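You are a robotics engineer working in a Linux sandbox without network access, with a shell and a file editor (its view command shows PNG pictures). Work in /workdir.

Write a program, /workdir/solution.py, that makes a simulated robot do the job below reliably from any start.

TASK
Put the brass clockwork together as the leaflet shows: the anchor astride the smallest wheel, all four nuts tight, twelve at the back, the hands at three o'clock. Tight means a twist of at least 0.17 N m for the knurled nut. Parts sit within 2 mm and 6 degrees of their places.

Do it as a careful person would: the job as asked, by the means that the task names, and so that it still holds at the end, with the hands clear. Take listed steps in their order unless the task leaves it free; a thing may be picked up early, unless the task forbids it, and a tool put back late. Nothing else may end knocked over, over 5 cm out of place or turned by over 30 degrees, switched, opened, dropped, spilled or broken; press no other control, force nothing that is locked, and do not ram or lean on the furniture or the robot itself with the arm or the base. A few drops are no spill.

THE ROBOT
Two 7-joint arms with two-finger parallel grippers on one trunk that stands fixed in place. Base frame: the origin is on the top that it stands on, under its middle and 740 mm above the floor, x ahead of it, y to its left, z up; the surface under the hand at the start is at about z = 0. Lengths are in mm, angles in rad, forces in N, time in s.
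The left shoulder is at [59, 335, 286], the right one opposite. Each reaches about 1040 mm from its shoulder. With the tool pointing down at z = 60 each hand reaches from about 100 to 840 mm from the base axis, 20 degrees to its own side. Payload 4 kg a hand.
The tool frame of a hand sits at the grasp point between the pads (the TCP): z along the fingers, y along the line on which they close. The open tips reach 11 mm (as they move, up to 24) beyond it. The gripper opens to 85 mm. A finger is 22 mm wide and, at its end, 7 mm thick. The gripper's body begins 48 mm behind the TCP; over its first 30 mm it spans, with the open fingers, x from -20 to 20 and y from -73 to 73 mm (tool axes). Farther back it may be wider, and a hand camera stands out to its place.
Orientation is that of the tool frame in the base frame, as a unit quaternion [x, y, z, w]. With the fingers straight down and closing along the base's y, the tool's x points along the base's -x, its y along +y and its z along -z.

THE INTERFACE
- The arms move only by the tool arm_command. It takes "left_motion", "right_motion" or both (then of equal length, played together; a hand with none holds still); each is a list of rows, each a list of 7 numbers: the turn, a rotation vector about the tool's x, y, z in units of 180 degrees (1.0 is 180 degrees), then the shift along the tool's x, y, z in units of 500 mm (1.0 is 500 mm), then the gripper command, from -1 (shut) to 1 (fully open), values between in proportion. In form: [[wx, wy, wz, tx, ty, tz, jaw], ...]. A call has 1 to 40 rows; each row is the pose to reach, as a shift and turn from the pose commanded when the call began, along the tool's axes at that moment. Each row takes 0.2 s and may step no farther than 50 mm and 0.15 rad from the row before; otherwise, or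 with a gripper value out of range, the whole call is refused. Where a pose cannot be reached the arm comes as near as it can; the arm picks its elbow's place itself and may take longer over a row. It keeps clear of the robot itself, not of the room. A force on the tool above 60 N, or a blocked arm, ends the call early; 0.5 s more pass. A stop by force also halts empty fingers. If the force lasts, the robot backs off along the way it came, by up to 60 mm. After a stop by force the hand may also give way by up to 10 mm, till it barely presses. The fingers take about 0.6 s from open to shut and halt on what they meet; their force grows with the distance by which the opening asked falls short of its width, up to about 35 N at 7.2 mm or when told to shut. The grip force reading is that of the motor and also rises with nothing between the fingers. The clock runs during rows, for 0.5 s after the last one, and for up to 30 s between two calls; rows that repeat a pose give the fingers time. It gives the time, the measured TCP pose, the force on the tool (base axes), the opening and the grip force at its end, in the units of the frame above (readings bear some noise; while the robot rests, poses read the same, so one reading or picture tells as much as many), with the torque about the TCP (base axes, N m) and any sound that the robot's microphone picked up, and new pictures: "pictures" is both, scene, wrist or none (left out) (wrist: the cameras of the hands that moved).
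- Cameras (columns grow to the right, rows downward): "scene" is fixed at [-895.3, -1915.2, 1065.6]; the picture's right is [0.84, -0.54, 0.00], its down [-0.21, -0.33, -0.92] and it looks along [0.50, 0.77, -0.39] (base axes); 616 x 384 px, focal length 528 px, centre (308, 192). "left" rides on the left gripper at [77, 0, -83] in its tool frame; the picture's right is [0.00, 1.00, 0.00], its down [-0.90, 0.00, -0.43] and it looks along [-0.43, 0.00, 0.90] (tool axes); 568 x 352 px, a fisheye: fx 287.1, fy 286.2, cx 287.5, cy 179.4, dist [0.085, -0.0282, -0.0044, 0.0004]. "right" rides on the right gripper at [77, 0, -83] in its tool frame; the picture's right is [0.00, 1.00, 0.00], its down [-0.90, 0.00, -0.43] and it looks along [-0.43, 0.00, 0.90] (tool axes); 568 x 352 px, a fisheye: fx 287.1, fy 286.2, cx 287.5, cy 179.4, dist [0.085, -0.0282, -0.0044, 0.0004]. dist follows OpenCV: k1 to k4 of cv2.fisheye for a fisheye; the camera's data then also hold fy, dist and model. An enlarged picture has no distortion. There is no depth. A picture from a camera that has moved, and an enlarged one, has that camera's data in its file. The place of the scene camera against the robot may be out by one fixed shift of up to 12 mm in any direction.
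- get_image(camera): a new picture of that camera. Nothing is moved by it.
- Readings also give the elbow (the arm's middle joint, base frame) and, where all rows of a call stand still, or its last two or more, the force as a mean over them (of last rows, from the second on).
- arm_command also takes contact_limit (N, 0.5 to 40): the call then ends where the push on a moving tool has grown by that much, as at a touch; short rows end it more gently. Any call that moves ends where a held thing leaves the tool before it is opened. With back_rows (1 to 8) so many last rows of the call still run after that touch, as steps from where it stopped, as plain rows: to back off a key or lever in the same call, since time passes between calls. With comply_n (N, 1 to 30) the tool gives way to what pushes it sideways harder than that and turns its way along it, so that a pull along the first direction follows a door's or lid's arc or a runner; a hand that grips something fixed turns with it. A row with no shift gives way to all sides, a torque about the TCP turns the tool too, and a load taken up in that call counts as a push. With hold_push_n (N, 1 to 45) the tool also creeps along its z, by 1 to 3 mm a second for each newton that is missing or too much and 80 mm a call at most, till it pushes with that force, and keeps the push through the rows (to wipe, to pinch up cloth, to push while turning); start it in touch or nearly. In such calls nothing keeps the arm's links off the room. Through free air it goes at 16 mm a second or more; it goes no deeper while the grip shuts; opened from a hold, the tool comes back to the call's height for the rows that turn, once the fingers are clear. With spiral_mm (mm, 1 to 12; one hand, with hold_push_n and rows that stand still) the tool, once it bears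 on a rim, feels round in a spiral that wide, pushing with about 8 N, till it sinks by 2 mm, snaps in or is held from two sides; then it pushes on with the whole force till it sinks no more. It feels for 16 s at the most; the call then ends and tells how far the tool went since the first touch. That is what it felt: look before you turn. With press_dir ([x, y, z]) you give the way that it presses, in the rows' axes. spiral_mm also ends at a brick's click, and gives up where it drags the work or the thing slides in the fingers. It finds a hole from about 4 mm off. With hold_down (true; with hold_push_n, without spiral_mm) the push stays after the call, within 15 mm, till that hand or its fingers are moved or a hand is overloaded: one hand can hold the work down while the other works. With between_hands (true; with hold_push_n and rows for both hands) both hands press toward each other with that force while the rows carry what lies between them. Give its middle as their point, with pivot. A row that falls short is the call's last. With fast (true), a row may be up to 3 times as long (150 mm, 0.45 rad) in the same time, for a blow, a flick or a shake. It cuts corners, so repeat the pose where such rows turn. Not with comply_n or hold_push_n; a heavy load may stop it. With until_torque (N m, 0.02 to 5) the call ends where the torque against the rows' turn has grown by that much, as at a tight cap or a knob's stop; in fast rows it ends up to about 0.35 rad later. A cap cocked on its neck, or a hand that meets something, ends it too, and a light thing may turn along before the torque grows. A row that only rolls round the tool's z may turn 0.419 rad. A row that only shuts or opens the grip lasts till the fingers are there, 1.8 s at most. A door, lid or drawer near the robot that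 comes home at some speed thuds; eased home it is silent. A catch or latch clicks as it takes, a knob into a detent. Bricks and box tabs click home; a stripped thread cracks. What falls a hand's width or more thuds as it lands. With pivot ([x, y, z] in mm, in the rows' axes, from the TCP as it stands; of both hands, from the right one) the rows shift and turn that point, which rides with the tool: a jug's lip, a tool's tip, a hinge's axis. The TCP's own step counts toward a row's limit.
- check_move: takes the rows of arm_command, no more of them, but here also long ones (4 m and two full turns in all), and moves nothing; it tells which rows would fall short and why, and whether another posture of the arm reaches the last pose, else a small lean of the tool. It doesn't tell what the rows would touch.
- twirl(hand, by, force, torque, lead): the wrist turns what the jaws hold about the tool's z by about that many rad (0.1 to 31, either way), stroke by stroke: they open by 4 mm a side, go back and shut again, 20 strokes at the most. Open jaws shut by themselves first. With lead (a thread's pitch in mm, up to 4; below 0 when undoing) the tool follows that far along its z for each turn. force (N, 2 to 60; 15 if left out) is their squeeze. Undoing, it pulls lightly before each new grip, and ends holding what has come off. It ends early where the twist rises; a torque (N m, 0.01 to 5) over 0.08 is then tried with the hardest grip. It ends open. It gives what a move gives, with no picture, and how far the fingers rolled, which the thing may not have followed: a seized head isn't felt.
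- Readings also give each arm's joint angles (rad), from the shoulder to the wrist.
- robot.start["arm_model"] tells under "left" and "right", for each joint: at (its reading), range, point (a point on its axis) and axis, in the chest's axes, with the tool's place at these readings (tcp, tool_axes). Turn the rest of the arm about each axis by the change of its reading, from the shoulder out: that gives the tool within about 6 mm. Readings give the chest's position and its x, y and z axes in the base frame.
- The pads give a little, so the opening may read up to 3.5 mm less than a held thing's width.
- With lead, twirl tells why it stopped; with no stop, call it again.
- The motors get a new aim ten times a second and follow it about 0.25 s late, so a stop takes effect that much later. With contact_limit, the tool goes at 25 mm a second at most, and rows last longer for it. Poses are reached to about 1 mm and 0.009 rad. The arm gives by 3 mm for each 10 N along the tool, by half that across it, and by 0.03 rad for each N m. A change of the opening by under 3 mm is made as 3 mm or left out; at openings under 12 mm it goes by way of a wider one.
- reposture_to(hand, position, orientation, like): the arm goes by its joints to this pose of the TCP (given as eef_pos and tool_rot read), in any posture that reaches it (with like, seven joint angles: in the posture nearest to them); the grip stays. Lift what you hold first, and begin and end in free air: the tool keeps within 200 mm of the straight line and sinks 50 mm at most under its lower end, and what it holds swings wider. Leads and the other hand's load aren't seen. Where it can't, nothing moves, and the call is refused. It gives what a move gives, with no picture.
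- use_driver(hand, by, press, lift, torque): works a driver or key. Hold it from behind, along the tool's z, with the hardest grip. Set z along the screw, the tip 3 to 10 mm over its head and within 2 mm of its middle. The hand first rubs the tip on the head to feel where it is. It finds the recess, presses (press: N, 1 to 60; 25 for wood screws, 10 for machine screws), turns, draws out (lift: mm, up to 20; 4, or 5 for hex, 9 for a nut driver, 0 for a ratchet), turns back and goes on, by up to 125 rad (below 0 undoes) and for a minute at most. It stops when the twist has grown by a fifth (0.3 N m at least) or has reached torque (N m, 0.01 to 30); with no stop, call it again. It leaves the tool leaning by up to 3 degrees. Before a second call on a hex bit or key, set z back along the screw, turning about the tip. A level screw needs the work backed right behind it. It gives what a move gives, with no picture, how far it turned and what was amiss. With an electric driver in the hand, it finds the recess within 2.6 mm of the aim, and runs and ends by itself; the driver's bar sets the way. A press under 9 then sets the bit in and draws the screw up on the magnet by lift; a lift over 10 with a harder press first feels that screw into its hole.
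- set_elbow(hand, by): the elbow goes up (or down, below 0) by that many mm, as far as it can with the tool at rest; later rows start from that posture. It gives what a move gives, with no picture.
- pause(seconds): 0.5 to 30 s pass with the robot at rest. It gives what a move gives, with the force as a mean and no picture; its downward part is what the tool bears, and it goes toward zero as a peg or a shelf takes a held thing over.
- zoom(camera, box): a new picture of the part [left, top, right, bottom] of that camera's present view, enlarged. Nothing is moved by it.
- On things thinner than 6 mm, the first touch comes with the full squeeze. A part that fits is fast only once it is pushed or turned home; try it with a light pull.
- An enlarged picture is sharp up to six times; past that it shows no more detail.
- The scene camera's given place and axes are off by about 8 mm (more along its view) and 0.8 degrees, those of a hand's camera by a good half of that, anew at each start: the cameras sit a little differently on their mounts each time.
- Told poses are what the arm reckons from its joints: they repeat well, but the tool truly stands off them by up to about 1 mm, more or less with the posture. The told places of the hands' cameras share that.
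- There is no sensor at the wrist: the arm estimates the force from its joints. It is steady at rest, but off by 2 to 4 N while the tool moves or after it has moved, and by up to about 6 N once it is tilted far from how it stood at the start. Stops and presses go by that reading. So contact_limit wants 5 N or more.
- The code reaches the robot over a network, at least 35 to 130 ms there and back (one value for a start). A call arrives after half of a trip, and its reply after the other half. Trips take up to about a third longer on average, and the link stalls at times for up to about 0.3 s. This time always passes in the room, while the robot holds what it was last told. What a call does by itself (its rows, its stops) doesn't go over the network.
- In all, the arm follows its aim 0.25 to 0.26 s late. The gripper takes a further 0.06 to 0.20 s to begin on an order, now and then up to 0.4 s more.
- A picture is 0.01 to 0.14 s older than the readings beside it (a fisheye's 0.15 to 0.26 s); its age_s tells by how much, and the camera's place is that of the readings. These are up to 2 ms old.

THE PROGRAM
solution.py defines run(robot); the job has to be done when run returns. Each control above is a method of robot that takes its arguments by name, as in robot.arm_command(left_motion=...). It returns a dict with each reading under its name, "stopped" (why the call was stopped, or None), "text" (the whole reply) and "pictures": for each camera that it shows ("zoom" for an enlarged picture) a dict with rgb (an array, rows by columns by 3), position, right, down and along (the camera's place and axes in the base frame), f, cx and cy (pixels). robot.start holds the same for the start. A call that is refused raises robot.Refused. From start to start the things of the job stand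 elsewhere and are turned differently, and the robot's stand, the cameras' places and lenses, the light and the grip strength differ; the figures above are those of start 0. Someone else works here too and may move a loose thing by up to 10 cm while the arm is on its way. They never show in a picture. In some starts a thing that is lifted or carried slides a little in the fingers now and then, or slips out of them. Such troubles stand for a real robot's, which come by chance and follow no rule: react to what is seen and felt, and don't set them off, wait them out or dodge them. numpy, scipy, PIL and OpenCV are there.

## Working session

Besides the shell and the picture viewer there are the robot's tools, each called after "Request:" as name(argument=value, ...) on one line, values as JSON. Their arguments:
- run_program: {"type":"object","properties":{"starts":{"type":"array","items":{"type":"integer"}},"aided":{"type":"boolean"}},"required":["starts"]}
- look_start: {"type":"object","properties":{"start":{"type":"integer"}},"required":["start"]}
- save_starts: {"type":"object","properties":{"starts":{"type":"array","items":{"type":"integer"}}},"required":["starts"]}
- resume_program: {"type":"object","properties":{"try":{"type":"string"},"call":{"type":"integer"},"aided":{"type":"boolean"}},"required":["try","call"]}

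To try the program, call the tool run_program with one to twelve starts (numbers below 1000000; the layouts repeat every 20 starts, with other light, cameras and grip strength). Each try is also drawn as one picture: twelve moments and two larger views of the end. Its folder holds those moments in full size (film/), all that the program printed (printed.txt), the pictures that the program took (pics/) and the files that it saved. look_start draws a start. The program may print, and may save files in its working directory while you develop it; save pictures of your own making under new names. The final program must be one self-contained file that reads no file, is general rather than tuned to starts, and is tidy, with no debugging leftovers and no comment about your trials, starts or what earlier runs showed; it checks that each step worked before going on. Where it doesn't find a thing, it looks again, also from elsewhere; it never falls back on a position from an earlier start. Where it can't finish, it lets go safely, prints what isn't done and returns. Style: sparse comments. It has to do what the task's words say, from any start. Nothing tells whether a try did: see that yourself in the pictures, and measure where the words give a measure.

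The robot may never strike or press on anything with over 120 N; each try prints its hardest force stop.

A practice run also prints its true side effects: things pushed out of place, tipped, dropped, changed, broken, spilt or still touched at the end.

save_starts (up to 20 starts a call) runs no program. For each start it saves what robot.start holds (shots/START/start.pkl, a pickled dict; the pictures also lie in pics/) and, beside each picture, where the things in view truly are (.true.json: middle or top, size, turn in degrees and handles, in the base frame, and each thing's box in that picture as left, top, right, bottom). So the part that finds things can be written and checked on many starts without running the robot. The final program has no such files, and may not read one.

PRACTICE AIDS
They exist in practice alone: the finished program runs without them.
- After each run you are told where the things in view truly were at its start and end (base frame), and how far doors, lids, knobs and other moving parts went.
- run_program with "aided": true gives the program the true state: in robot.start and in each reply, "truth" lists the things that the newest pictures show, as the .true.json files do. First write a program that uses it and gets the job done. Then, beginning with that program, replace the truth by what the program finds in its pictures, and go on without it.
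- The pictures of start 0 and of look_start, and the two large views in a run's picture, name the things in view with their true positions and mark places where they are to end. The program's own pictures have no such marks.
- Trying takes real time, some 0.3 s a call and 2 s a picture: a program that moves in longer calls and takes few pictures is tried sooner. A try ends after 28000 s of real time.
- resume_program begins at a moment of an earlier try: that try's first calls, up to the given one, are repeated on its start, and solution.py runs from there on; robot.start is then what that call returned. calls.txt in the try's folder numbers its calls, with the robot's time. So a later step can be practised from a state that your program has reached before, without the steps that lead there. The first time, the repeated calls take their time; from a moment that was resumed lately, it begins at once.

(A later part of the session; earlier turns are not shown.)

View /workdir/runs/002_start1/pics/000_left.png

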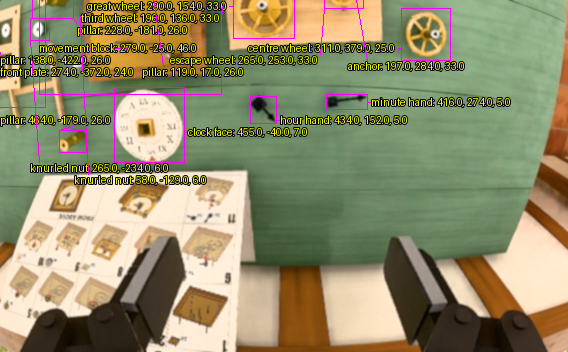

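View /workdir/runs/002_start1/pics/000_scene.png

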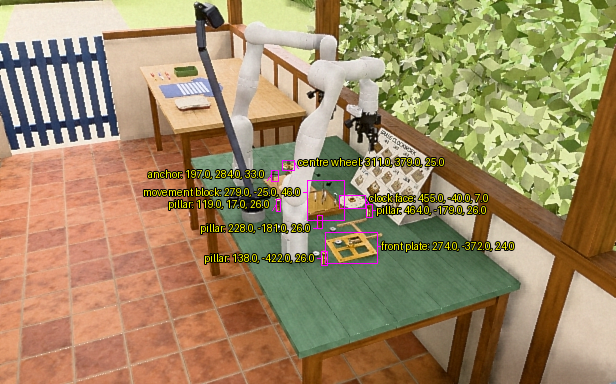

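```bash
cd /workdir; cat > tt.py <<'E'
import json,sys,glob
def things(s):
    out={}
    for c in ['scene','left','right']:
        for t in json.load(open(f'shots/{s}/pics/000_{c}.true.json'))['things']:
            k=(t['name'],tuple(t['centre']))
            out[k]=t
    return list(out.values())
if __name__=='__main__':
  import pickle
  for s in range(20):
    st=pickle.load(open(f'shots/{s}/start.pkl','rb'))
    print('---',s,st['left_eef_pos'],st['right_eef_pos'],st['chest position'])
    for t in things(s):
        print('  ',t['name'],t['centre'],t['size'],t['yaw'],t['tilt'],t['foot_top_z'],{k:v for k,v in t.items() if k not in('name','centre','size','yaw','tilt','foot_top_z','box')} or '')
E
python3 tt.py | sed 's/\.0//g'
```

```text
--- 0 [425.8, 173.5, 266.2] [466.1, -279.6, 350.2] [-0, 0.1, 285.8]
   movement block [331, -4, 46] [190, 190, 91] -91 0 [0, 91] 
   great wheel [406, 210, 33] [75, 75, 50] 145 0 [8, 58] 
   centre wheel [384, 341, 33] [63, 63, 50] -122 5 [5, 62] 
   third wheel [248, 155, 20] [53, 53, 50] -113 53 [-21, 61] 
   escape wheel [285, 252, 33] [44, 44, 50] 20 0 [8, 58] 
   anchor [52, 236, 25] [26, 45, 50] -143 0 [0, 50] 
   pillar [149, -53, 26] [20, 20, 51] -173 0 [0, 51] 
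   pillar [120, -379, 26] [20, 20, 51] 42 0 [0, 51] 
   pillar [249, -262, 26] [20, 20, 51] 98 0 [0, 51] 
   pillar [341, -153, 26] [20, 20, 51] 146 0 [0, 51] 
   front plate [475, -246, 27] [156, 156, 37] -80 0 [9, 46] 
   clock face [507, 36, 7] [120, 120, 13] -91 0 [0, 13] 
   hour hand [536, 142, 5] [18, 47, 10] 94 0 [0, 11] 
   minute hand [520, 263, 5] [14, 61, 10] -69 0 [0, 11] 
   knurled nut [93, -26, 6] [25, 25, 12] -23 0 [0, 12] 
   knurled nut [90, -119, 6] [25, 25, 12] 59 0 [0, 12] 
--- 1 [421.5, 182.8, 347.7] [417.2, -193.4, 347.2] [0, 0.1, 285.8]
   movement block [279, -25, 46] [190, 190, 91] -92 0 [0, 91] 
   great wheel [290, 154, 33] [75, 75, 50] -86 0 [8, 58] 
   centre wheel [311, 379, 25] [63, 63, 50] -10 0 [0, 50] 
   third wheel [196, 136, 33] [53, 53, 50] -86 0 [8, 58] 
   escape wheel [265, 253, 33] [44, 44, 50] 111 0 [8, 58] 
   anchor [197, 284, 33] [26, 45, 50] 4 0 [8, 58] 
   pillar [138, -422, 26] [20, 20, 51] 5 0 [0, 51] 
   pillar [228, -181, 26] [20, 20, 51] -154 0 [0, 51] 
   pillar [119, 17, 26] [20, 20, 51] -97 0 [0, 51] 
   pillar [464, -179, 26] [20, 20, 51] 79 0 [0, 51] 
   front plate [274, -372, 24] [156, 156, 37] 85 4 [0, 47] 
   clock face [455, -40, 7] [120, 120, 13] -90 0 [0, 13] 
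   hour hand [434, 152, 5] [18, 47, 10] -50 0 [0, 11] 
   minute hand [416, 274, 5] [14, 61, 10] 9 0 [0, 11] 
   knurled nut [265, -234, 6] [25, 25, 12] -177 0 [0, 12] 
   knurled nut [58, -129, 6] [25, 25, 12] 109 0 [0, 12] 
--- 2 [540.8, -56.8, 309.7] [442, -445.9, 354.5] [0.1, -0.1, 285.9]
   movement block [324, -85, 46] [190, 190, 91] 87 0 [0, 91] 
   great wheel [418, 91, 30] [75, 75, 50] 60 17 [-9, 69] 
   centre wheel [389, 280, 23] [63, 63, 50] 19 37 [-23, 69] 
   third wheel [260, 88, 33] [53, 53, 50] -90 0 [8, 58] 
   escape wheel [117, 38, 25] [44, 44, 50] -129 0 [0, 50] 
   anchor [320, 256, 33] [26, 45, 50] 28 0 [8, 58] 
   pillar [66, -98, 26] [20, 20, 51] -17 0 [0, 51] 
   pillar [170, -476, 26] [20, 20, 51] 71 0 [0, 51] 
   pillar [243, -429, 26] [20, 20, 51] 14 0 [0, 51] 
   pillar [104, -158, 26] [20, 20, 51] 12 0 [0, 51] 
   front plate [384, -456, 24] [156, 156, 37] -83 3 [0, 47] 
   clock face [511, -123, 7] [120, 120, 13] -1 0 [0, 13] 
   hour hand [510, 7, 5] [18, 47, 10] -177 0 [0, 11] 
   minute hand [501, 105, 5] [14, 61, 10] -178 0 [0, 11] 
   knurled nut [221, -252, 6] [25, 25, 12] -68 0 [0, 12] 
   knurled nut [299, -293, 6] [25, 25, 12] 77 0 [0, 12] 
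--- 3 [410.8, 206.6, 290.7] [433.1, -153.2, 324.8] [-0.1, 0.1, 285.9]
   movement block [320, 0, 46] [190, 190, 91] -90 0 [0, 91] 
   great wheel [348, 183, 33] [75, 75, 50] -85 0 [8, 58] 
   centre wheel [512, 250, 25] [63, 63, 50] 129 0 [0, 50] 
   third wheel [159, 65, 25] [53, 53, 50] 35 0 [0, 50] 
   escape wheel [247, 242, 33] [44, 44, 50] -85 0 [8, 58] 
   anchor [187, 417, 25] [26, 45, 50] 113 0 [0, 50] 
   pillar [221, -157, 26] [20, 20, 51] -142 0 [0, 51] 
   pillar [166, -50, 26] [20, 20, 51] 8 0 [0, 51] 
   pillar [459, -80, 26] [20, 20, 51] 168 0 [0, 51] 
   pillar [285, -284, 26] [20, 20, 51] 44 0 [0, 51] 
   front plate [477, -214, 27] [156, 156, 37] -98 0 [9, 46] 
   clock face [503, 11, 7] [120, 120, 13] -88 0 [0, 13] 
   hour hand [442, 154, 5] [18, 47, 10] 102 0 [0, 11] 
   minute hand [490, 221, 5] [14, 61, 10] -77 0 [0, 11] 
   knurled nut [348, -129, 6] [25, 25, 12] 99 0 [0, 12] 
   knurled nut [287, -160, 6] [25, 25, 12] 139 0 [0, 12] 
--- 4 [490.3, 234.8, 244.6] [434, -153.5, 322.5] [0.1, -0.2, 285.8]
   movement block [320, 0, 46] [190, 190, 91] -90 0 [0, 91] 
   great wheel [439, 178, 25] [75, 75, 50] 11 0 [0, 50] 
   centre wheel [472, 323, 25] [63, 63, 50] 29 0 [0, 50] 
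   third wheel [338, 153, 33] [53, 53, 50] -52 0 [8, 58] 
   escape wheel [260, 265, 33] [44, 44, 50] -90 0 [8, 58] 
   anchor [329, 395, 25] [26, 45, 50] 138 0 [0, 50] 
   pillar [173, -68, 26] [20, 20, 51] 173 0 [0, 51] 
   pillar [134, -15, 26] [20, 20, 51] -85 0 [0, 51] 
   pillar [541, -164, 26] [20, 20, 51] -14 0 [0, 51] 
   pillar [274, -311, 26] [20, 20, 51] -7 0 [0, 51] 
   front plate [445, -309, 26] [156, 156, 37] -102 5 [0, 52] 
   clock face [497, 8, 7] [120, 120, 13] -85 0 [0, 13] 
   hour hand [523, 181, 5] [18, 47, 10] -160 0 [0, 11] 
   minute hand [573, 291, 5] [14, 61, 10] -81 0 [0, 11] 
   knurled nut [215, -199, 6] [25, 25, 12] 51 0 [0, 12] 
   knurled nut [306, -140, 6] [25, 25, 12] -109 0 [0, 12] 
--- 5 [438.4, 138.9, 329.9] [418.1, -191.4, 326.9] [0.2, 0.1, 285.8]
   movement block [306, 14, 46] [190, 190, 91] -90 0 [0, 91] 
   great wheel [413, 206, 33] [75, 75, 50] -166 0 [8, 58] 
   centre wheel [347, 380, 33] [63, 63, 50] 130 0 [8, 58] 
   third wheel [131, 112, 25] [53, 53, 50] 98 0 [0, 50] 
   escape wheel [105, 218, 25] [44, 44, 50] -138 0 [0, 50] 
   anchor [250, 368, 33] [26, 45, 50] -129 0 [8, 58] 
   pillar [127, 40, 26] [20, 20, 51] -48 0 [0, 51] 
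   pillar [499, -94, 26] [20, 20, 51] 118 0 [0, 51] 
   pillar [399, -114, 26] [20, 20, 51] 114 0 [0, 51] 
   pillar [231, -217, 26] [20, 20, 51] 12 0 [0, 51] 
   front plate [435, -238, 27] [156, 156, 37] -93 0 [9, 46] 
   clock face [498, 0, 7] [120, 120, 13] -92 0 [0, 13] 
   hour hand [507, 113, 5] [18, 47, 10] 91 0 [0, 11] 
   minute hand [533, 223, 5] [14, 61, 10] 177 0 [0, 11] 
   knurled nut [135, -76, 6] [25, 25, 12] 61 0 [0, 12] 
   knurled nut [160, -177, 6] [25, 25, 12] 38 0 [0, 12] 
--- 6 [474.7, 265.3, 342.5] [445.6, -114.3, 285.3] [0.1, -0, 285.8]
   movement block [538, 178, 46] [190, 190, 91] -3 0 [0, 91] 
   great wheel [721, -42, 33] [75, 75, 50] 137 0 [8, 58] 
   centre wheel [865, -39, 33] [63, 63, 50] 109 3 [7, 60] 
   third wheel [718, 66, 33] [53, 53, 50] -11 0 [8, 58] 
   escape wheel [717, 228, 25] [44, 44, 50] 57 0 [0, 50] 
   anchor [798, 197, 25] [26, 45, 50] 170 0 [0, 50] 
   pillar [163, -5, 26] [20, 20, 51] 12 0 [0, 51] 
   pillar [217, 22, 26] [20, 20, 51] 76 0 [0, 51] 
   pillar [248, -186, 26] [20, 20, 51] -161 0 [0, 51] 
   pillar [542, 24, 26] [20, 20, 51] -96 0 [0, 51] 
   front plate [340, -51, 27] [156, 156, 37] -177 0 [9, 46] 
   clock face [563, -144, 7] [120, 120, 13] 177 0 [0, 13] 
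   hour hand [693, -152, 5] [18, 47, 10] -144 0 [0, 11] 
   minute hand [863, -125, 5] [14, 61, 10] -114 0 [0, 11] 
   knurled nut [479, 12, 6] [25, 25, 12] 177 0 [0, 12] 
   knurled nut [383, 125, 6] [25, 25, 12] 177 0 [0, 12] 
--- 7 [433.5, 328.3, 264.1] [437, -143.1, 273.3] [0.1, -0.3, 285.6]
   movement block [165, 87, 46] [190, 190, 91] -178 0 [0, 91] 
   great wheel [289, 307, 33] [75, 75, 50] -60 0 [8, 58] 
   centre wheel [312, 518, 25] [63, 63, 50] 116 0 [0, 50] 
   third wheel [149, 249, 33] [53, 53, 50] 142 0 [8, 58] 
   escape wheel [193, 353, 33] [44, 44, 50] -104 0 [8, 58] 
   anchor [187, 481, 11] [26, 45, 50] 28 90 [-11, 34] 
   pillar [180, -113, 26] [20, 20, 51] 126 0 [0, 51] 
   pillar [196, -50, 26] [20, 20, 51] 168 0 [0, 51] 
   pillar [238, -352, 26] [20, 20, 51] -136 0 [0, 51] 
   pillar [465, 58, 26] [20, 20, 51] 165 0 [0, 51] 
   front plate [372, -224, 25] [156, 156, 37] -64 4 [0, 51] 
   clock face [368, 113, 7] [120, 120, 13] -80 0 [0, 13] 
   hour hand [480, 234, 5] [18, 47, 10] -87 0 [0, 11] 
   minute hand [447, 338, 5] [14, 61, 10] -47 0 [0, 11] 
   knurled nut [307, 13, 6] [25, 25, 12] -83 0 [0, 12] 
   knurled nut [238, -55, 6] [25, 25, 12] -105 0 [0, 12] 
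--- 8 [433.9, 151.8, 245.9] [427.8, -169, 334.8] [0, 0, 285.8]
   movement block [264, 16, 46] [190, 190, 91] 94 0 [0, 91] 
   great wheel [442, 213, 25] [75, 75, 50] 178 0 [0, 50] 
   centre wheel [431, 364, 25] [63, 63, 50] 113 0 [0, 50] 
   third wheel [210, 182, 20] [53, 53, 50] 149 53 [-21, 61] 
   escape wheel [260, 265, 33] [44, 44, 50] -90 0 [8, 58] 
   anchor [162, 348, 25] [26, 45, 50] -17 0 [0, 50] 
   pillar [461, -71, 26] [20, 20, 51] 151 0 [0, 51] 
   pillar [371, -123, 26] [20, 20, 51] 63 0 [0, 51] 
   pillar [51, -246, 26] [20, 20, 51] 91 0 [0, 51] 
   pillar [422, -119, 26] [20, 20, 51] -77 0 [0, 51] 
   front plate [383, -259, 26] [156, 156, 37] -10 3 [3, 49] 
   clock face [461, 19, 7] [120, 120, 13] -91 0 [0, 13] 
   hour hand [472, 131, 5] [18, 47, 10] 3 0 [0, 11] 
   minute hand [513, 228, 5] [14, 61, 10] 58 0 [0, 11] 
   knurled nut [200, -174, 6] [25, 25, 12] 101 0 [0, 12] 
   knurled nut [255, -158, 6] [25, 25, 12] -95 0 [0, 12] 
--- 9 [467.8, 277.5, 245] [442.3, -125.6, 316] [0, 0, 285.8]
   movement block [561, 17, 46] [190, 190, 91] -179 0 [0, 91] 
   great wheel [733, -52, 33] [75, 75, 50] 52 0 [8, 58] 
   centre wheel [908, -47, 33] [63, 63, 50] 10 0 [8, 58] 
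   third wheel [682, 213, 25] [53, 53, 50] 54 0 [0, 50] 
   escape wheel [842, 147, 25] [44, 44, 50] 135 0 [0, 50] 
   anchor [905, 24, 33] [26, 45, 50] 63 0 [8, 58] 
   pillar [292, 243, 26] [20, 20, 51] -112 0 [0, 51] 
   pillar [194, 53, 26] [20, 20, 51] -95 0 [0, 51] 
   pillar [530, 150, 26] [20, 20, 51] 49 0 [0, 51] 
   pillar [245, 230, 26] [20, 20, 51] -1 0 [0, 51] 
   front plate [203, -108, 26] [156, 156, 37] -16 5 [0, 53] 
   clock face [547, -159, 7] [120, 120, 13] 179 0 [0, 13] 
   hour hand [669, -123, 5] [18, 47, 10] -151 0 [0, 11] 
   minute hand [780, -171, 5] [14, 61, 10] -55 0 [0, 11] 
   knurled nut [362, 117, 6] [25, 25, 12] 49 0 [0, 12] 
   knurled nut [406, 216, 6] [25, 25, 12] -87 0 [0, 12] 
--- 10 [410.4, 207, 302] [437, -142.7, 259.2] [0.1, 0.2, 285.8]
   movement block [299, 12, 46] [190, 190, 91] -82 0 [0, 91] 
   great wheel [470, 187, 25] [75, 75, 50] 61 0 [0, 50] 
   centre wheel [426, 422, 25] [63, 63, 50] -2 0 [0, 50] 
   third wheel [307, 190, 33] [53, 53, 50] 93 0 [8, 58] 
   escape wheel [387, 299, 33] [44, 44, 50] 158 0 [8, 58] 
   anchor [242, 423, 25] [26, 45, 50] -97 0 [0, 50] 
   pillar [105, -184, 26] [20, 20, 51] 24 0 [0, 51] 
   pillar [257, -320, 26] [20, 20, 51] -108 0 [0, 51] 
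   pillar [177, -324, 26] [20, 20, 51] -35 0 [0, 51] 
   pillar [184, -234, 26] [20, 20, 51] 69 0 [0, 51] 
   front plate [456, -246, 27] [156, 156, 37] 178 0 [9, 46] 
   clock face [501, 42, 7] [120, 120, 13] 100 0 [0, 13] 
   hour hand [456, 214, 5] [18, 47, 10] -74 0 [0, 11] 
   minute hand [469, 294, 5] [14, 61, 10] 51 0 [0, 11] 
   knurled nut [171, -124, 6] [25, 25, 12] -8 0 [0, 12] 
   knurled nut [263, -129, 6] [25, 25, 12] -130 0 [0, 12] 
--- 11 [406.6, 214.6, 341.4] [432.5, -156.4, 342.2] [0, 0, 285.7]
   movement block [261, -4, 46] [190, 190, 91] 175 0 [0, 91] 
   great wheel [367, 180, 33] [75, 75, 50] 55 0 [8, 58] 
   centre wheel [361, 416, 25] [63, 63, 50] 166 0 [0, 50] 
   third wheel [271, 162, 33] [53, 53, 50] -97 0 [8, 58] 
   escape wheel [222, 245, 33] [44, 44, 50] -83 0 [8, 58] 
   anchor [136, 408, 25] [26, 45, 50] -59 0 [0, 50] 
   pillar [455, -117, 26] [20, 20, 51] -92 0 [0, 51] 
   pillar [156, -293, 26] [20, 20, 51] 7 0 [0, 51] 
   pillar [56, -115, 26] [20, 20, 51] -149 0 [0, 51] 
   pillar [212, -332, 26] [20, 20, 51] -147 0 [0, 51] 
   front plate [426, -282, 27] [156, 156, 37] 111 3 [3, 52] 
   clock face [471, -18, 7] [120, 120, 13] -82 0 [0, 13] 
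   hour hand [500, 151, 5] [18, 47, 10] -93 0 [0, 11] 
   minute hand [533, 205, 5] [14, 61, 10] 96 0 [0, 11] 
   knurled nut [257, -142, 6] [25, 25, 12] 140 0 [0, 12] 
   knurled nut [194, -148, 6] [25, 25, 12] -95 0 [0, 12] 
--- 12 [409.9, 357.5, 346.6] [376.1, -25.6, 274.6] [0, -0.3, 285.8]
   movement block [540, 179, 46] [190, 190, 91] 117 0 [0, 91] 
   great wheel [681, -71, 29] [75, 75, 50] 76 13 [-6, 64] 
   centre wheel [881, -18, 33] [63, 63, 50] -30 4 [5, 61] 
   third wheel [728, 47, 33] [53, 53, 50] 73 0 [8, 58] 
   escape wheel [771, 247, 25] [44, 44, 50] 153 0 [0, 50] 
   anchor [921, 154, 25] [26, 45, 50] -169 0 [0, 50] 
   pillar [177, -20, 26] [20, 20, 51] 77 0 [0, 51] 
   pillar [268, 244, 26] [20, 20, 51] -154 0 [0, 51] 
   pillar [352, 234, 26] [20, 20, 51] 105 0 [0, 51] 
   pillar [217, 37, 26] [20, 20, 51] 107 0 [0, 51] 
   front plate [376, -66, 27] [156, 156, 37] 170 3 [3, 50] 
   clock face [557, -130, 7] [120, 120, 13] 178 0 [0, 13] 
   hour hand [657, -163, 5] [18, 47, 10] -172 0 [0, 11] 
   minute hand [814, -135, 5] [14, 61, 10] -123 0 [0, 11] 
   knurled nut [342, 73, 6] [25, 25, 12] 14 0 [0, 12] 
   knurled nut [349, 154, 6] [25, 25, 12] -61 0 [0, 12] 
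--- 13 [450.9, 304.3, 276.9] [446.4, -111.2, 324.3] [0.1, -0.1, 285.8]
   movement block [311, 82, 46] [190, 190, 91] -91 0 [0, 91] 
   great wheel [403, 306, 33] [75, 75, 50] -98 0 [8, 58] 
   centre wheel [432, 484, 25] [63, 63, 50] -115 0 [0, 50] 
   third wheel [291, 298, 33] [53, 53, 50] -34 0 [8, 58] 
   escape wheel [152, 286, 25] [44, 44, 50] -71 0 [0, 50] 
   anchor [163, 423, 25] [26, 45, 50] 95 0 [0, 50] 
   pillar [148, 217, 26] [20, 20, 51] 171 0 [0, 51] 
   pillar [297, -120, 26] [20, 20, 51] 170 0 [0, 51] 
   pillar [106, -229, 26] [20, 20, 51] 155 0 [0, 51] 
   pillar [251, -182, 26] [20, 20, 51] -177 0 [0, 51] 
   front plate [446, -119, 27] [156, 156, 37] -92 0 [9, 46] 
   clock face [497, 111, 7] [120, 120, 13] -80 0 [0, 13] 
   hour hand [454, 219, 5] [18, 47, 10] -53 0 [0, 11] 
   minute hand [509, 374, 5] [14, 61, 10] -117 0 [0, 11] 
   knurled nut [171, -59, 6] [25, 25, 12] -10 0 [0, 12] 
   knurled nut [329, -73, 6] [25, 25, 12] -8 0 [0, 12] 
--- 14 [487.8, 239.4, 273.9] [435.2, -147.6, 269.1] [0.1, -0, 286]
   movement block [290, -1, 46] [190, 190, 91] 173 0 [0, 91] 
   great wheel [491, 231, 25] [75, 75, 50] -63 0 [0, 50] 
   centre wheel [323, 310, 33] [63, 63, 50] -95 0 [8, 58] 
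   third wheel [294, 163, 33] [53, 53, 50] 172 0 [8, 58] 
   escape wheel [163, 311, 16] [44, 44, 50] -64 62 [-22, 54] 
   anchor [330, 465, 25] [26, 45, 50] 12 0 [0, 50] 
   pillar [434, -103, 26] [20, 20, 51] 88 0 [0, 51] 
   pillar [117, -280, 26] [20, 20, 51] 97 0 [0, 51] 
   pillar [216, -257, 26] [20, 20, 51] -104 0 [0, 51] 
   pillar [136, -338, 26] [20, 20, 51] -85 0 [0, 51] 
   front plate [433, -268, 26] [156, 156, 37] 96 3 [3, 50] 
   clock face [499, 7, 7] [120, 120, 13] -91 0 [0, 13] 
   hour hand [439, 140, 5] [18, 47, 10] 112 0 [0, 11] 
   minute hand [466, 195, 5] [14, 61, 10] -78 0 [0, 11] 
   knurled nut [275, -154, 6] [25, 25, 12] 124 0 [0, 12] 
   knurled nut [301, -259, 6] [25, 25, 12] -123 0 [0, 12] 
--- 15 [436, 145, 343.2] [478.2, -258.6, 297.6] [0, 0, 285.8]
   movement block [280, -76, 46] [190, 190, 91] -90 0 [0, 91] 
   great wheel [313, 101, 33] [75, 75, 50] -88 0 [8, 58] 
   centre wheel [255, 192, 33] [63, 63, 50] 101 0 [8, 58] 
   third wheel [194, 79, 33] [53, 53, 50] 113 0 [8, 58] 
   escape wheel [161, 179, 16] [44, 44, 50] 28 64 [-19, 51] 
   anchor [175, 343, 25] [26, 45, 50] 58 0 [0, 50] 
   pillar [182, -313, 26] [20, 20, 51] 180 0 [0, 51] 
   pillar [92, -16, 26] [20, 20, 51] -14 0 [0, 51] 
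   pillar [424, -105, 26] [20, 20, 51] -148 0 [0, 51] 
   pillar [135, -210, 26] [20, 20, 51] 90 0 [0, 51] 
   front plate [356, -321, 27] [156, 156, 37] -32 0 [9, 46] 
   clock face [461, 1, 7] [120, 120, 13] -93 0 [0, 13] 
   hour hand [437, 109, 5] [18, 47, 10] -123 0 [0, 11] 
   minute hand [488, 144, 5] [14, 61, 10] 179 0 [0, 11] 
   knurled nut [134, -105, 6] [25, 25, 12] 77 0 [0, 12] 
   knurled nut [6, -182, 6] [25, 25, 12] -23 0 [0, 12] 
--- 16 [376.1, -3.8, 269.2] [480.9, -524.3, 288.7] [-0, 0.1, 285.7]
   movement block [235, -300, 46] [190, 190, 91] 172 0 [0, 91] 
   great wheel [345, -67, 33] [75, 75, 50] -86 0 [8, 58] 
   centre wheel [326, 110, 25] [63, 63, 50] -175 0 [0, 50] 
   third wheel [248, -53, 33] [53, 53, 50] -174 0 [8, 58] 
   escape wheel [103, -107, 25] [44, 44, 50] 0 0 [0, 50] 
   anchor [209, 69, 33] [26, 45, 50] -55 0 [8, 58] 
   pillar [89, -504, 26] [20, 20, 51] -148 0 [0, 51] 
   pillar [240, -529, 26] [20, 20, 51] -161 0 [0, 51] 
   pillar [324, -658, 26] [20, 20, 51] -62 0 [0, 51] 
   pillar [60, -614, 26] [20, 20, 51] -11 0 [0, 51] 
   front plate [460, -556, 26] [156, 156, 37] 100 4 [0, 52] 
   clock face [463, -277, 7] [120, 120, 13] -104 0 [0, 13] 
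   hour hand [486, -138, 5] [18, 47, 10] -13 0 [0, 11] 
   minute hand [469, -80, 5] [14, 61, 10] -85 0 [0, 11] 
   knurled nut [401, -423, 6] [25, 25, 12] -56 0 [0, 12] 
   knurled nut [278, -457, 6] [25, 25, 12] -102 0 [0, 12] 
--- 17 [463.3, 284.1, 314.2] [447.3, -107.4, 268.1] [0, -0.1, 285.8]
   movement block [550, 30, 46] [190, 190, 91] 180 0 [0, 91] 
   great wheel [729, -98, 25] [75, 75, 50] -84 0 [0, 50] 
   centre wheel [831, -219, 25] [63, 63, 50] 27 0 [0, 50] 
   third wheel [742, 59, 33] [53, 53, 50] 86 0 [8, 58] 
   escape wheel [836, 99, 33] [44, 44, 50] 62 0 [8, 58] 
   anchor [850, 194, 33] [26, 45, 50] -65 0 [8, 58] 
   pillar [353, 323, 26] [20, 20, 51] 78 0 [0, 51] 
   pillar [236, 91, 26] [20, 20, 51] 82 0 [0, 51] 
   pillar [516, 164, 26] [20, 20, 51] -136 0 [0, 51] 
   pillar [295, 177, 26] [20, 20, 51] 44 0 [0, 51] 
   front plate [319, -104, 27] [156, 156, 37] 106 4 [2, 51] 
   clock face [540, -150, 7] [120, 120, 13] -176 0 [0, 13] 
   hour hand [646, -134, 5] [18, 47, 10] -63 0 [0, 11] 
   minute hand [760, -186, 5] [14, 61, 10] -172 0 [0, 11] 
   knurled nut [533, 236, 6] [25, 25, 12] 72 0 [0, 12] 
   knurled nut [430, 207, 6] [25, 25, 12] -139 0 [0, 12] 
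--- 18 [388.1, 245.4, 335.6] [451, -91.4, 277.6] [0.1, 0, 285.8]
   movement block [540, 34, 46] [190, 190, 91] 177 0 [0, 91] 
   great wheel [725, 94, 33] [75, 75, 50] 164 0 [8, 58] 
   centre wheel [856, -139, 25] [63, 63, 50] -12 0 [0, 50] 
   third wheel [714, 220, 33] [53, 53, 50] 103 0 [8, 58] 
   escape wheel [806, 203, 33] [44, 44, 50] -70 0 [8, 58] 
   anchor [888, 117, 33] [26, 45, 50] 112 0 [8, 58] 
   pillar [221, 73, 26] [20, 20, 51] 125 0 [0, 51] 
   pillar [563, 206, 26] [20, 20, 51] -54 0 [0, 51] 
   pillar [468, 272, 26] [20, 20, 51] -130 0 [0, 51] 
   pillar [130, 75, 26] [20, 20, 51] -174 0 [0, 51] 
   front plate [248, -94, 27] [156, 156, 37] -85 6 [0, 53] 
   clock face [501, -154, 7] [120, 120, 13] -101 0 [0, 13] 
   hour hand [658, -187, 5] [18, 47, 10] -157 0 [0, 11] 
   minute hand [721, -44, 5] [14, 61, 10] -40 0 [0, 11] 
   knurled nut [396, 107, 6] [25, 25, 12] -106 0 [0, 12] 
   knurled nut [395, 174, 6] [25, 25, 12] -167 0 [0, 12] 
--- 19 [426.8, 336.9, 328.5] [372.4, -53, 335.8] [-0, 0.1, 285.7]
   movement block [327, 90, 46] [190, 190, 91] -93 0 [0, 91] 
   great wheel [499, 189, 25] [75, 75, 50] -62 0 [0, 50] 
   centre wheel [449, 417, 23] [63, 63, 50] 43 38 [-19, 65] 
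   third wheel [216, 273, 20] [53, 53, 50] 33 53 [-21, 61] 
   escape wheel [314, 382, 33] [44, 44, 50] 66 0 [8, 58] 
   anchor [289, 545, 25] [26, 45, 50] 16 0 [0, 50] 
   pillar [90, 103, 26] [20, 20, 51] -176 0 [0, 51] 
   pillar [199, -118, 26] [20, 20, 51] -142 0 [0, 51] 
   pillar [34, -205, 26] [20, 20, 51] 98 0 [0, 51] 
   pillar [192, 128, 26] [20, 20, 51] 171 0 [0, 51] 
   front plate [399, -218, 26] [156, 156, 37] 164 4 [0, 51] 
   clock face [505, 22, 7] [120, 120, 13] -92 0 [0, 13] 
   hour hand [482, 257, 5] [18, 47, 10] -99 0 [0, 11] 
   minute hand [499, 312, 5] [14, 61, 10] 95 0 [0, 11] 
   knurled nut [166, 40, 6] [25, 25, 12] -89 0 [0, 12] 
   knurled nut [308, -77, 6] [25, 25, 12] 82 0 [0, 12] 
```

```bash
cd /workdir; mkdir -p v; cat > mont.py <<'E'
import sys,cv2,numpy as np
def mont(files,out,cols=3,scale=1.0,labels=True):
    ims=[cv2.imread(f) if isinstance(f,str) else f for f in files]
    ims=[cv2.resize(i,None,fx=scale,fy=scale,interpolation=cv2.INTER_CUBIC if scale>1 else cv2.INTER_AREA) for i in ims]
    h=max(i.shape[0] for i in ims); w=max(i.shape[1] for i in ims)
    rows=(len(ims)+cols-1)//cols
    M=np.zeros((rows*h,cols*w,3),np.uint8)
    for k,i in enumerate(ims):
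        r,c=divmod(k,cols); M[r*h:r*h+i.shape[0],c*w:c*w+i.shape[1]]=i
        if labels and isinstance(files[k],str):
            cv2.putText(M,files[k][-28:],(c*w+3,r*h+12),0,0.4,(0,0,255),1)
    cv2.imwrite(out,M)
if __name__=='__main__':
    mont(sys.argv[4:],sys.argv[1],int(sys.argv[2]),float(sys.argv[3]))
E
python3 mont.py v/a.png 3 1 $(for s in 2 6 9 16; do echo shots/$s/pics/000_{scene,left,right}.png; done)
```

```text
(no output)
```

View /workdir/v/a.png

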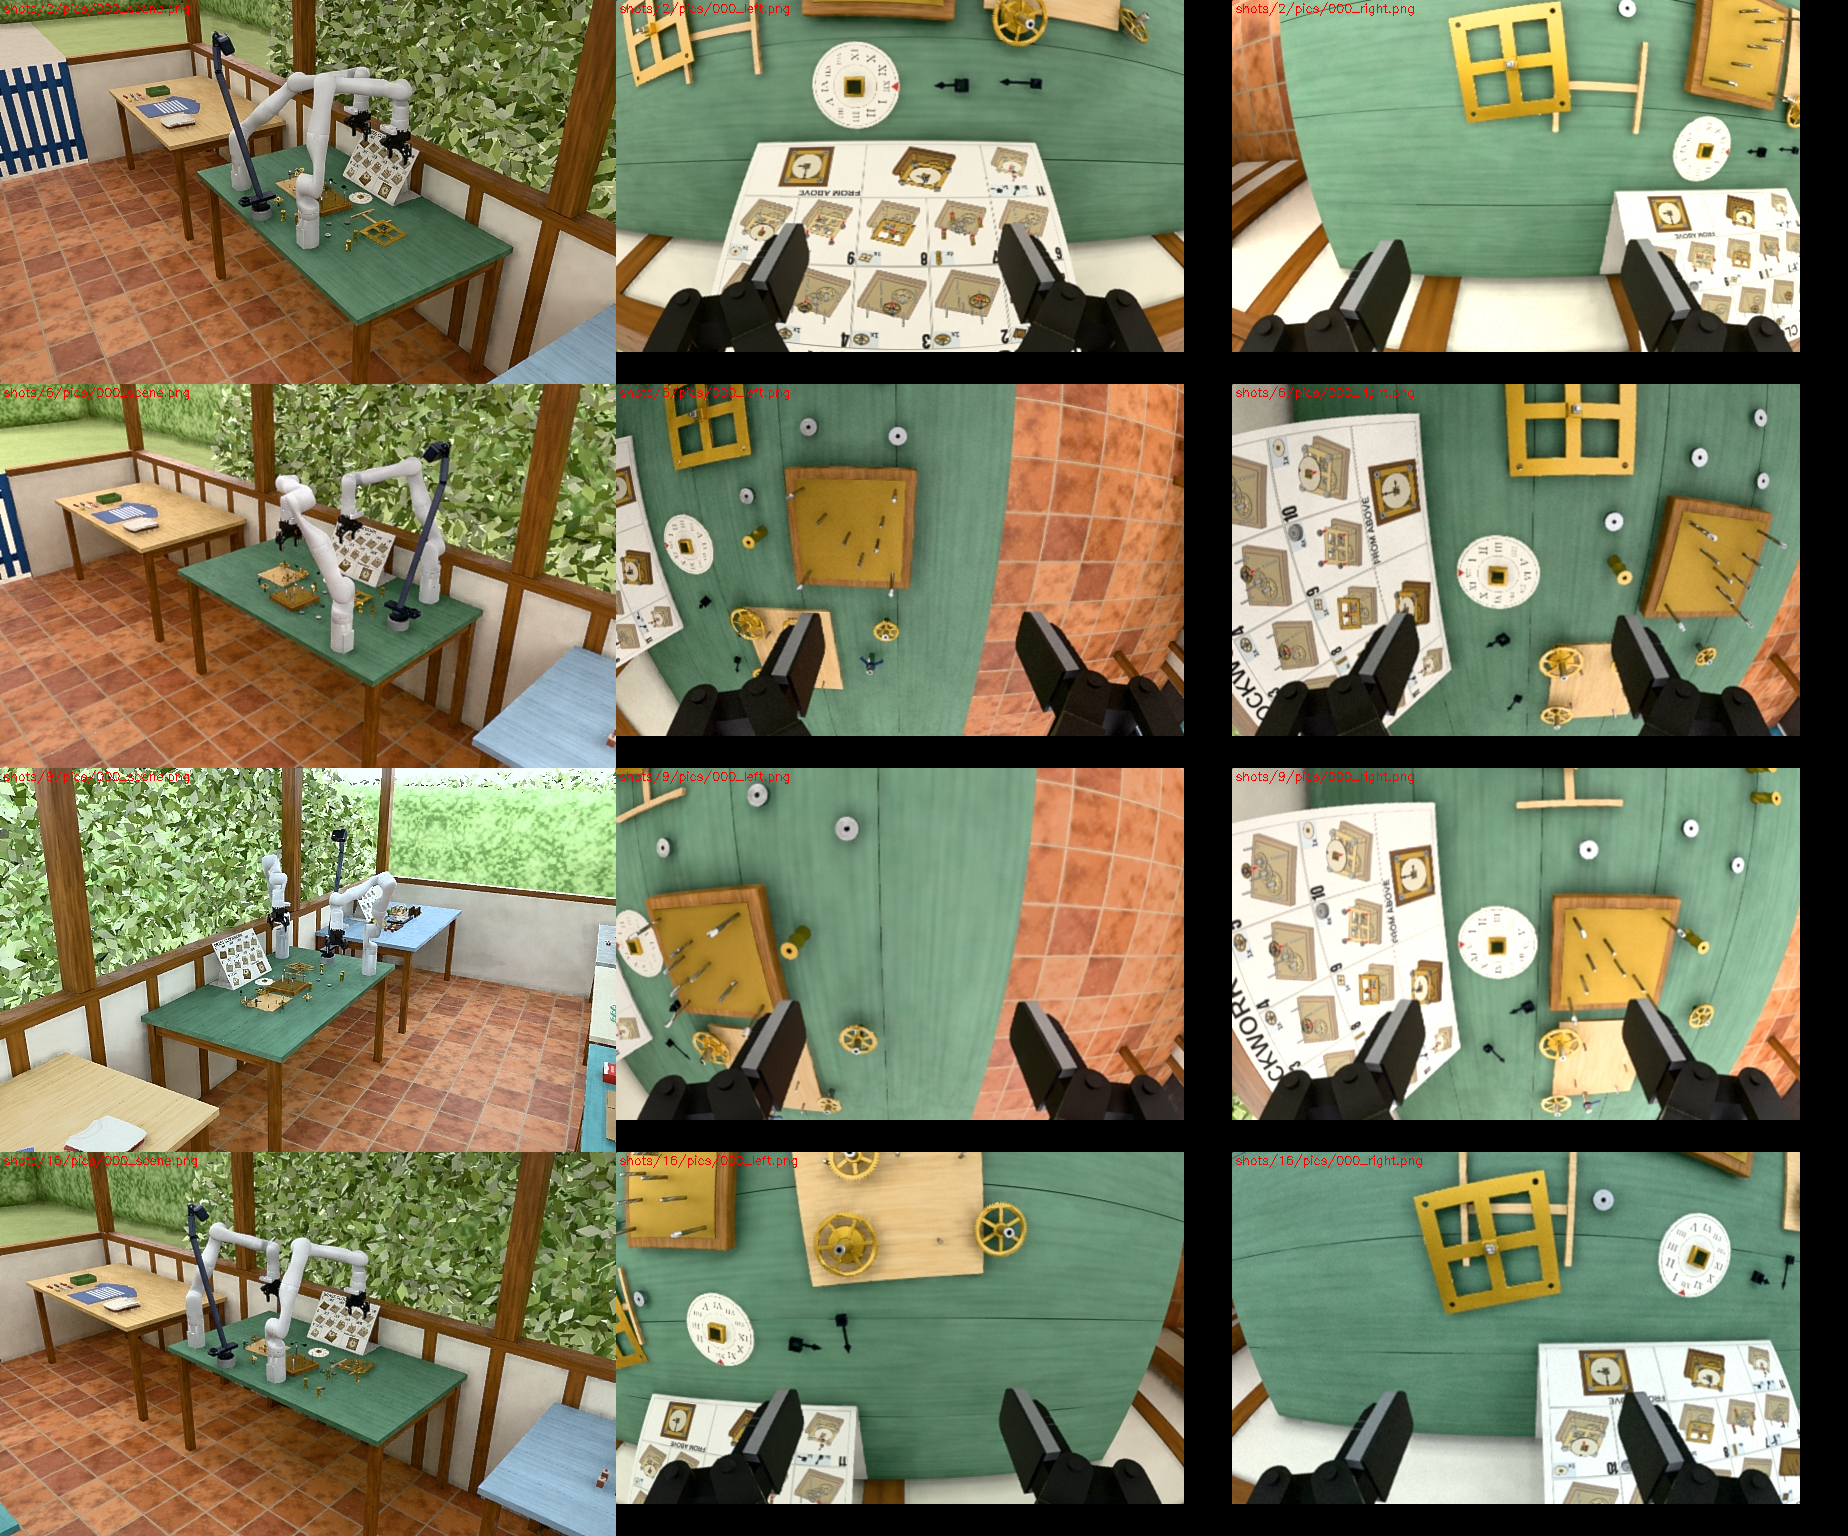

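```bash
cd /workdir; cat > lib0.py <<'E'
import numpy as np, cv2, pickle, time
from scipy.spatial.transform import Rotation as Rot
DOWN=np.array([[-1.,0,0],[0,1,0],[0,0,-1]])
def Rz(a): return Rot.from_rotvec([0,0,a]).as_matrix()
def Ry(a): return Rot.from_rotvec([0,a,0]).as_matrix()
def Rx(a): return Rot.from_rotvec([a,0,0]).as_matrix()
class X:
    def __init__(s,robot):
        s.r=robot; s.st=robot.start; s.jaw={'left':1.,'right':1.}; s.n=0
    def pose(s,h):
        return np.array(s.st[h+'_eef_pos'],float),Rot.from_quat(s.st[h+'_tool_rot']).as_matrix()
    def go(s,h,p=None,R=None,jaw=None,step=45,hold=0,**kw):
        p0,R0=s.pose(h)
        p=p0 if p is None else np.array(p,float); R=R0 if R is None else R
        if jaw is not None: s.jaw[h]=jaw
        w=Rot.from_matrix(R0.T@R).as_rotvec(); t=R0.T@(p-p0)
        n=int(max(1,np.ceil(np.linalg.norm(t)/step),np.ceil(np.linalg.norm(w)/0.14)))
        rows=[list(w*k/n/np.pi)+list(t*k/n/500)+[s.jaw[h]] for k in range(1,n+1)]
        rows+= [rows[-1]]*hold
        kw.setdefault('pictures','none')
        s.st=s.r.arm_command(**{h+'_motion':rows},**kw)
        return s.st
    def img(s,h,name=None):
        r=s.r.get_image(camera=h); p=r['pictures'][h]
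        if name: pickle.dump(r,open(name+'.pkl','wb'))
        return p
    def zoom(s,h,box,name=None):
        r=s.r.zoom(camera=h,box=box); p=r['pictures']['zoom']
        if name: pickle.dump(r,open(name+'.pkl','wb'))
        return p
E
cat lib0.py > solution.py; cat >> solution.py <<'E'
def run(robot):
    x=X(robot)
    t=time.time()
    r=x.go('left',[470,-100,330],DOWN@Ry(-0.35),pictures='wrist')
    print(r['text']); print(r.keys())
    for box in ([120,60,450,260],[120,60,285,160],[285,60,450,160],[120,160,285,260],[285,160,450,260]):
        p=x.zoom('left',box)
        print({k:(v if k!='rgb' else v.shape) for k,v in p.items()})
    print(time.time()-t)
E
```

```text
(no output)
```

Request:
run_program(starts=[2])

```text
start 2: the program ran to its end; ended at 2 s after 6 calls; force stops 0; side effects: none; picture: runs/003_start2/film.png
truly, at the start (base frame, mm): movement block middle [324.0, -85.0, 46.0], turned 87.0 degrees; great wheel middle [418.0, 91.0, 30.0], turned 60.0 degrees; centre wheel middle [389.0, 280.0, 23.0], turned 19.0 degrees; third wheel middle [260.0, 88.0, 33.0], turned -90.0 degrees; escape wheel middle [117.0, 38.0, 25.0], turned -129.0 degrees; anchor middle [320.0, 256.0, 33.0], turned 28.0 degrees; pillar middle [66.0, -98.0, 26.0], turned -17.0 degrees; pillar middle [170.0, -476.0, 26.0], turned 71.0 degrees; pillar middle [243.0, -429.0, 26.0], turned 14.0 degrees; pillar middle [104.0, -158.0, 26.0], turned 12.0 degrees; front plate middle [384.0, -456.0, 24.0], turned -83.0 degrees; clock face middle [511.0, -123.0, 7.0], turned -1.0 degrees; hour hand middle [510.0, 7.0, 5.0], turned -177.0 degrees; minute hand middle [501.0, 105.0, 5.0], turned -178.0 degrees; knurled nut middle [221.0, -252.0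, 6.0], turned -68.0 degrees; knurled nut middle [299.0, -293.0, 6.0], turned 77.0 degrees
truly, at the end (base frame, mm): movement block middle [324.0, -85.0, 46.0], turned 87.0 degrees; great wheel middle [418.0, 91.0, 30.0], turned 60.0 degrees; centre wheel middle [389.0, 280.0, 23.0], turned 19.0 degrees; third wheel middle [260.0, 88.0, 33.0], turned -90.0 degrees; escape wheel middle [117.0, 38.0, 25.0], turned -129.0 degrees; anchor middle [320.0, 256.0, 33.0], turned 28.0 degrees; pillar middle [66.0, -98.0, 26.0], turned -17.0 degrees; pillar middle [170.0, -476.0, 26.0], turned 71.0 degrees; pillar middle [243.0, -429.0, 26.0], turned 14.0 degrees; pillar middle [104.0, -158.0, 26.0], turned 12.0 degrees; front plate middle [384.0, -456.0, 24.0], turned -83.0 degrees; clock face middle [511.0, -123.0, 7.0], turned -1.0 degrees; hour hand middle [510.0, 7.0, 5.0], turned -177.0 degrees; minute hand middle [501.0, 105.0, 5.0], turned -178.0 degrees; knurled nut middle [221.0, -252.0, 6.0], turned -68.0 degrees; knurled nut middle [299.0, -293.0, 6.0], turned 77.0 degrees
left_eef_pos: [470.5, -98.9, 330.5]
left_tool_rot: [-0.002, 0.985, 0.0, 0.174]
left_wrist_force: [0.9, 2.5, -1.5]
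left_moment: [-0.21, 0.16, -0.26]
left_grip_width: 85.2
left_finger_force: 0.1
left_joint angles: [0.902, 0.534, -0.093, 1.124, 0.349, 1.297, 2.098]
left_elbow: [197.2, 166.0, 648.0]
right_eef_pos: [441.9, -445.9, 354.4]
right_tool_rot: [-0.001, 1.0, -0.001, 0.003]
right_wrist_force: [-0.3, 0.2, 0.1]
right_moment: [-0.01, -0.02, -0.01]
right_grip_width: 85.2
right_finger_force: 0.1
right_joint angles: [0.483, 0.288, 1.059, 1.501, -0.251, 1.494, -2.562]
right_elbow: [173.9, -280.2, 688.0]
left joints allow a turn about the tool's z of: [1.047, -5.934]
chest position: [0.1, -0.1, 285.9]
chest axes: [[1.0, 0.0, 0.0], [0.0, 1.0, 0.0], [0.0, 0.0, 1.0]]
dict_keys(['stopped', 'text', 'time', 'left_eef_pos', 'left_tool_rot', 'left_wrist_force', 'left_moment', 'left_grip_width', 'left_finger_force', 'left_joint angles', 'left_elbow', 'right_eef_pos', 'right_tool_rot', 'right_wrist_force', 'right_moment', 'right_grip_width', 'right_finger_force', 'right_joint angles', 'right_elbow', "left joints allow a turn about the tool's z of", 'chest position', 'chest axes', 'pictures'])
{'position': array([ 369.7, -100.2,  382. ]), 'right': array([0.001, 1.   , 0.001]), 'down': array([ 0.7   , -0.0014,  0.7142]), 'along': array([ 0.7142,  0.    , -0.7   ]), 'f': 427.7, 'cx': 289.1, 'cy': 319.5, 'age_s': 0.224, 'rgb': (568, 568, 3)}
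{'position': array([ 369.6, -100.5,  382.1]), 'right': array([0.0012, 1.    , 0.0014]), 'down': array([ 0.7004, -0.0019,  0.7138]), 'along': array([ 7.138e-01,  1.000e-04, -7.004e-01]), 'f': 851.0, 'cx': 575.4, 'cy': 518.6, 'age_s': 0.214, 'rgb': (568, 568, 3)}
{'position': array([ 369.7, -100.5,  382. ]), 'right': array([0.0014, 1.    , 0.0016]), 'down': array([ 0.7006, -0.0021,  0.7136]), 'along': array([ 7.136e-01,  1.000e-04, -7.006e-01]), 'f': 859.6, 'cx': 7.5, 'cy': 519.4, 'age_s': 0.195, 'rgb': (568, 568, 3)}
{'position': array([ 369.9, -100.5,  382.1]), 'right': array([0.0014, 1.    , 0.0015]), 'down': array([ 0.7007, -0.0021,  0.7135]), 'along': array([ 0.7135, -0.    , -0.7007]), 'f': 878.0, 'cx': 575.7, 'cy': 177.5, 'age_s': 0.208, 'rgb': (568, 568, 3)}
{'position': array([ 369.9, -100.5,  382.1]), 'right': array([0.0012, 1.    , 0.0014]), 'down': array([ 0.7008, -0.0019,  0.7134]), 'along': array([ 7.134e-01,  1.000e-04, -7.008e-01]), 'f': 885.3, 'cx': 7.7, 'cy': 177.4, 'age_s': 0.211, 'rgb': (568, 568, 3)}
4.708137512207031
```

```bash
cd /workdir; ls -R runs/003_start2; cat runs/003_start2/calls.txt; python3 -c "
import cv2,glob
from mont import mont
fs=sorted(glob.glob('runs/003_start2/pics/*zoom*.png'))
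print(fs)
ims=[cv2.rotate(cv2.imread(f),cv2.ROTATE_180) for f in fs]
mont([ims[4],ims[3],ims[2],ims[1],ims[0]],'v/a.png',2,1.3)
"
```

```text
runs/003_start2:
calls.txt
film
film.png
pics
printed.txt
solution.py

runs/003_start2/film:
00_0s.png
01_0s.png
02_0s.png
03_0s.png
04_0s.png
05_0s.png
06_2s.png
07_2s.png
08_2s.png
09_2s.png
10_2s.png
11_2s.png

runs/003_start2/pics:
000_left.json
000_left.png
000_right.json
000_right.png
000_scene.json
000_scene.png
001_left.json
001_left.png
002_zoom.json
002_zoom.png
003_zoom.json
003_zoom.png
004_zoom.json
004_zoom.png
005_zoom.json
005_zoom.png
006_zoom.json
006_zoom.png
1 1.2 s arm_command
2 1.3 s zoom
3 1.4 s zoom
4 1.4 s zoom
5 1.5 s zoom
6 1.6 s zoom
['runs/003_start2/pics/002_zoom.png', 'runs/003_start2/pics/003_zoom.png', 'runs/003_start2/pics/004_zoom.png', 'runs/003_start2/pics/005_zoom.png', 'runs/003_start2/pics/006_zoom.png']
```

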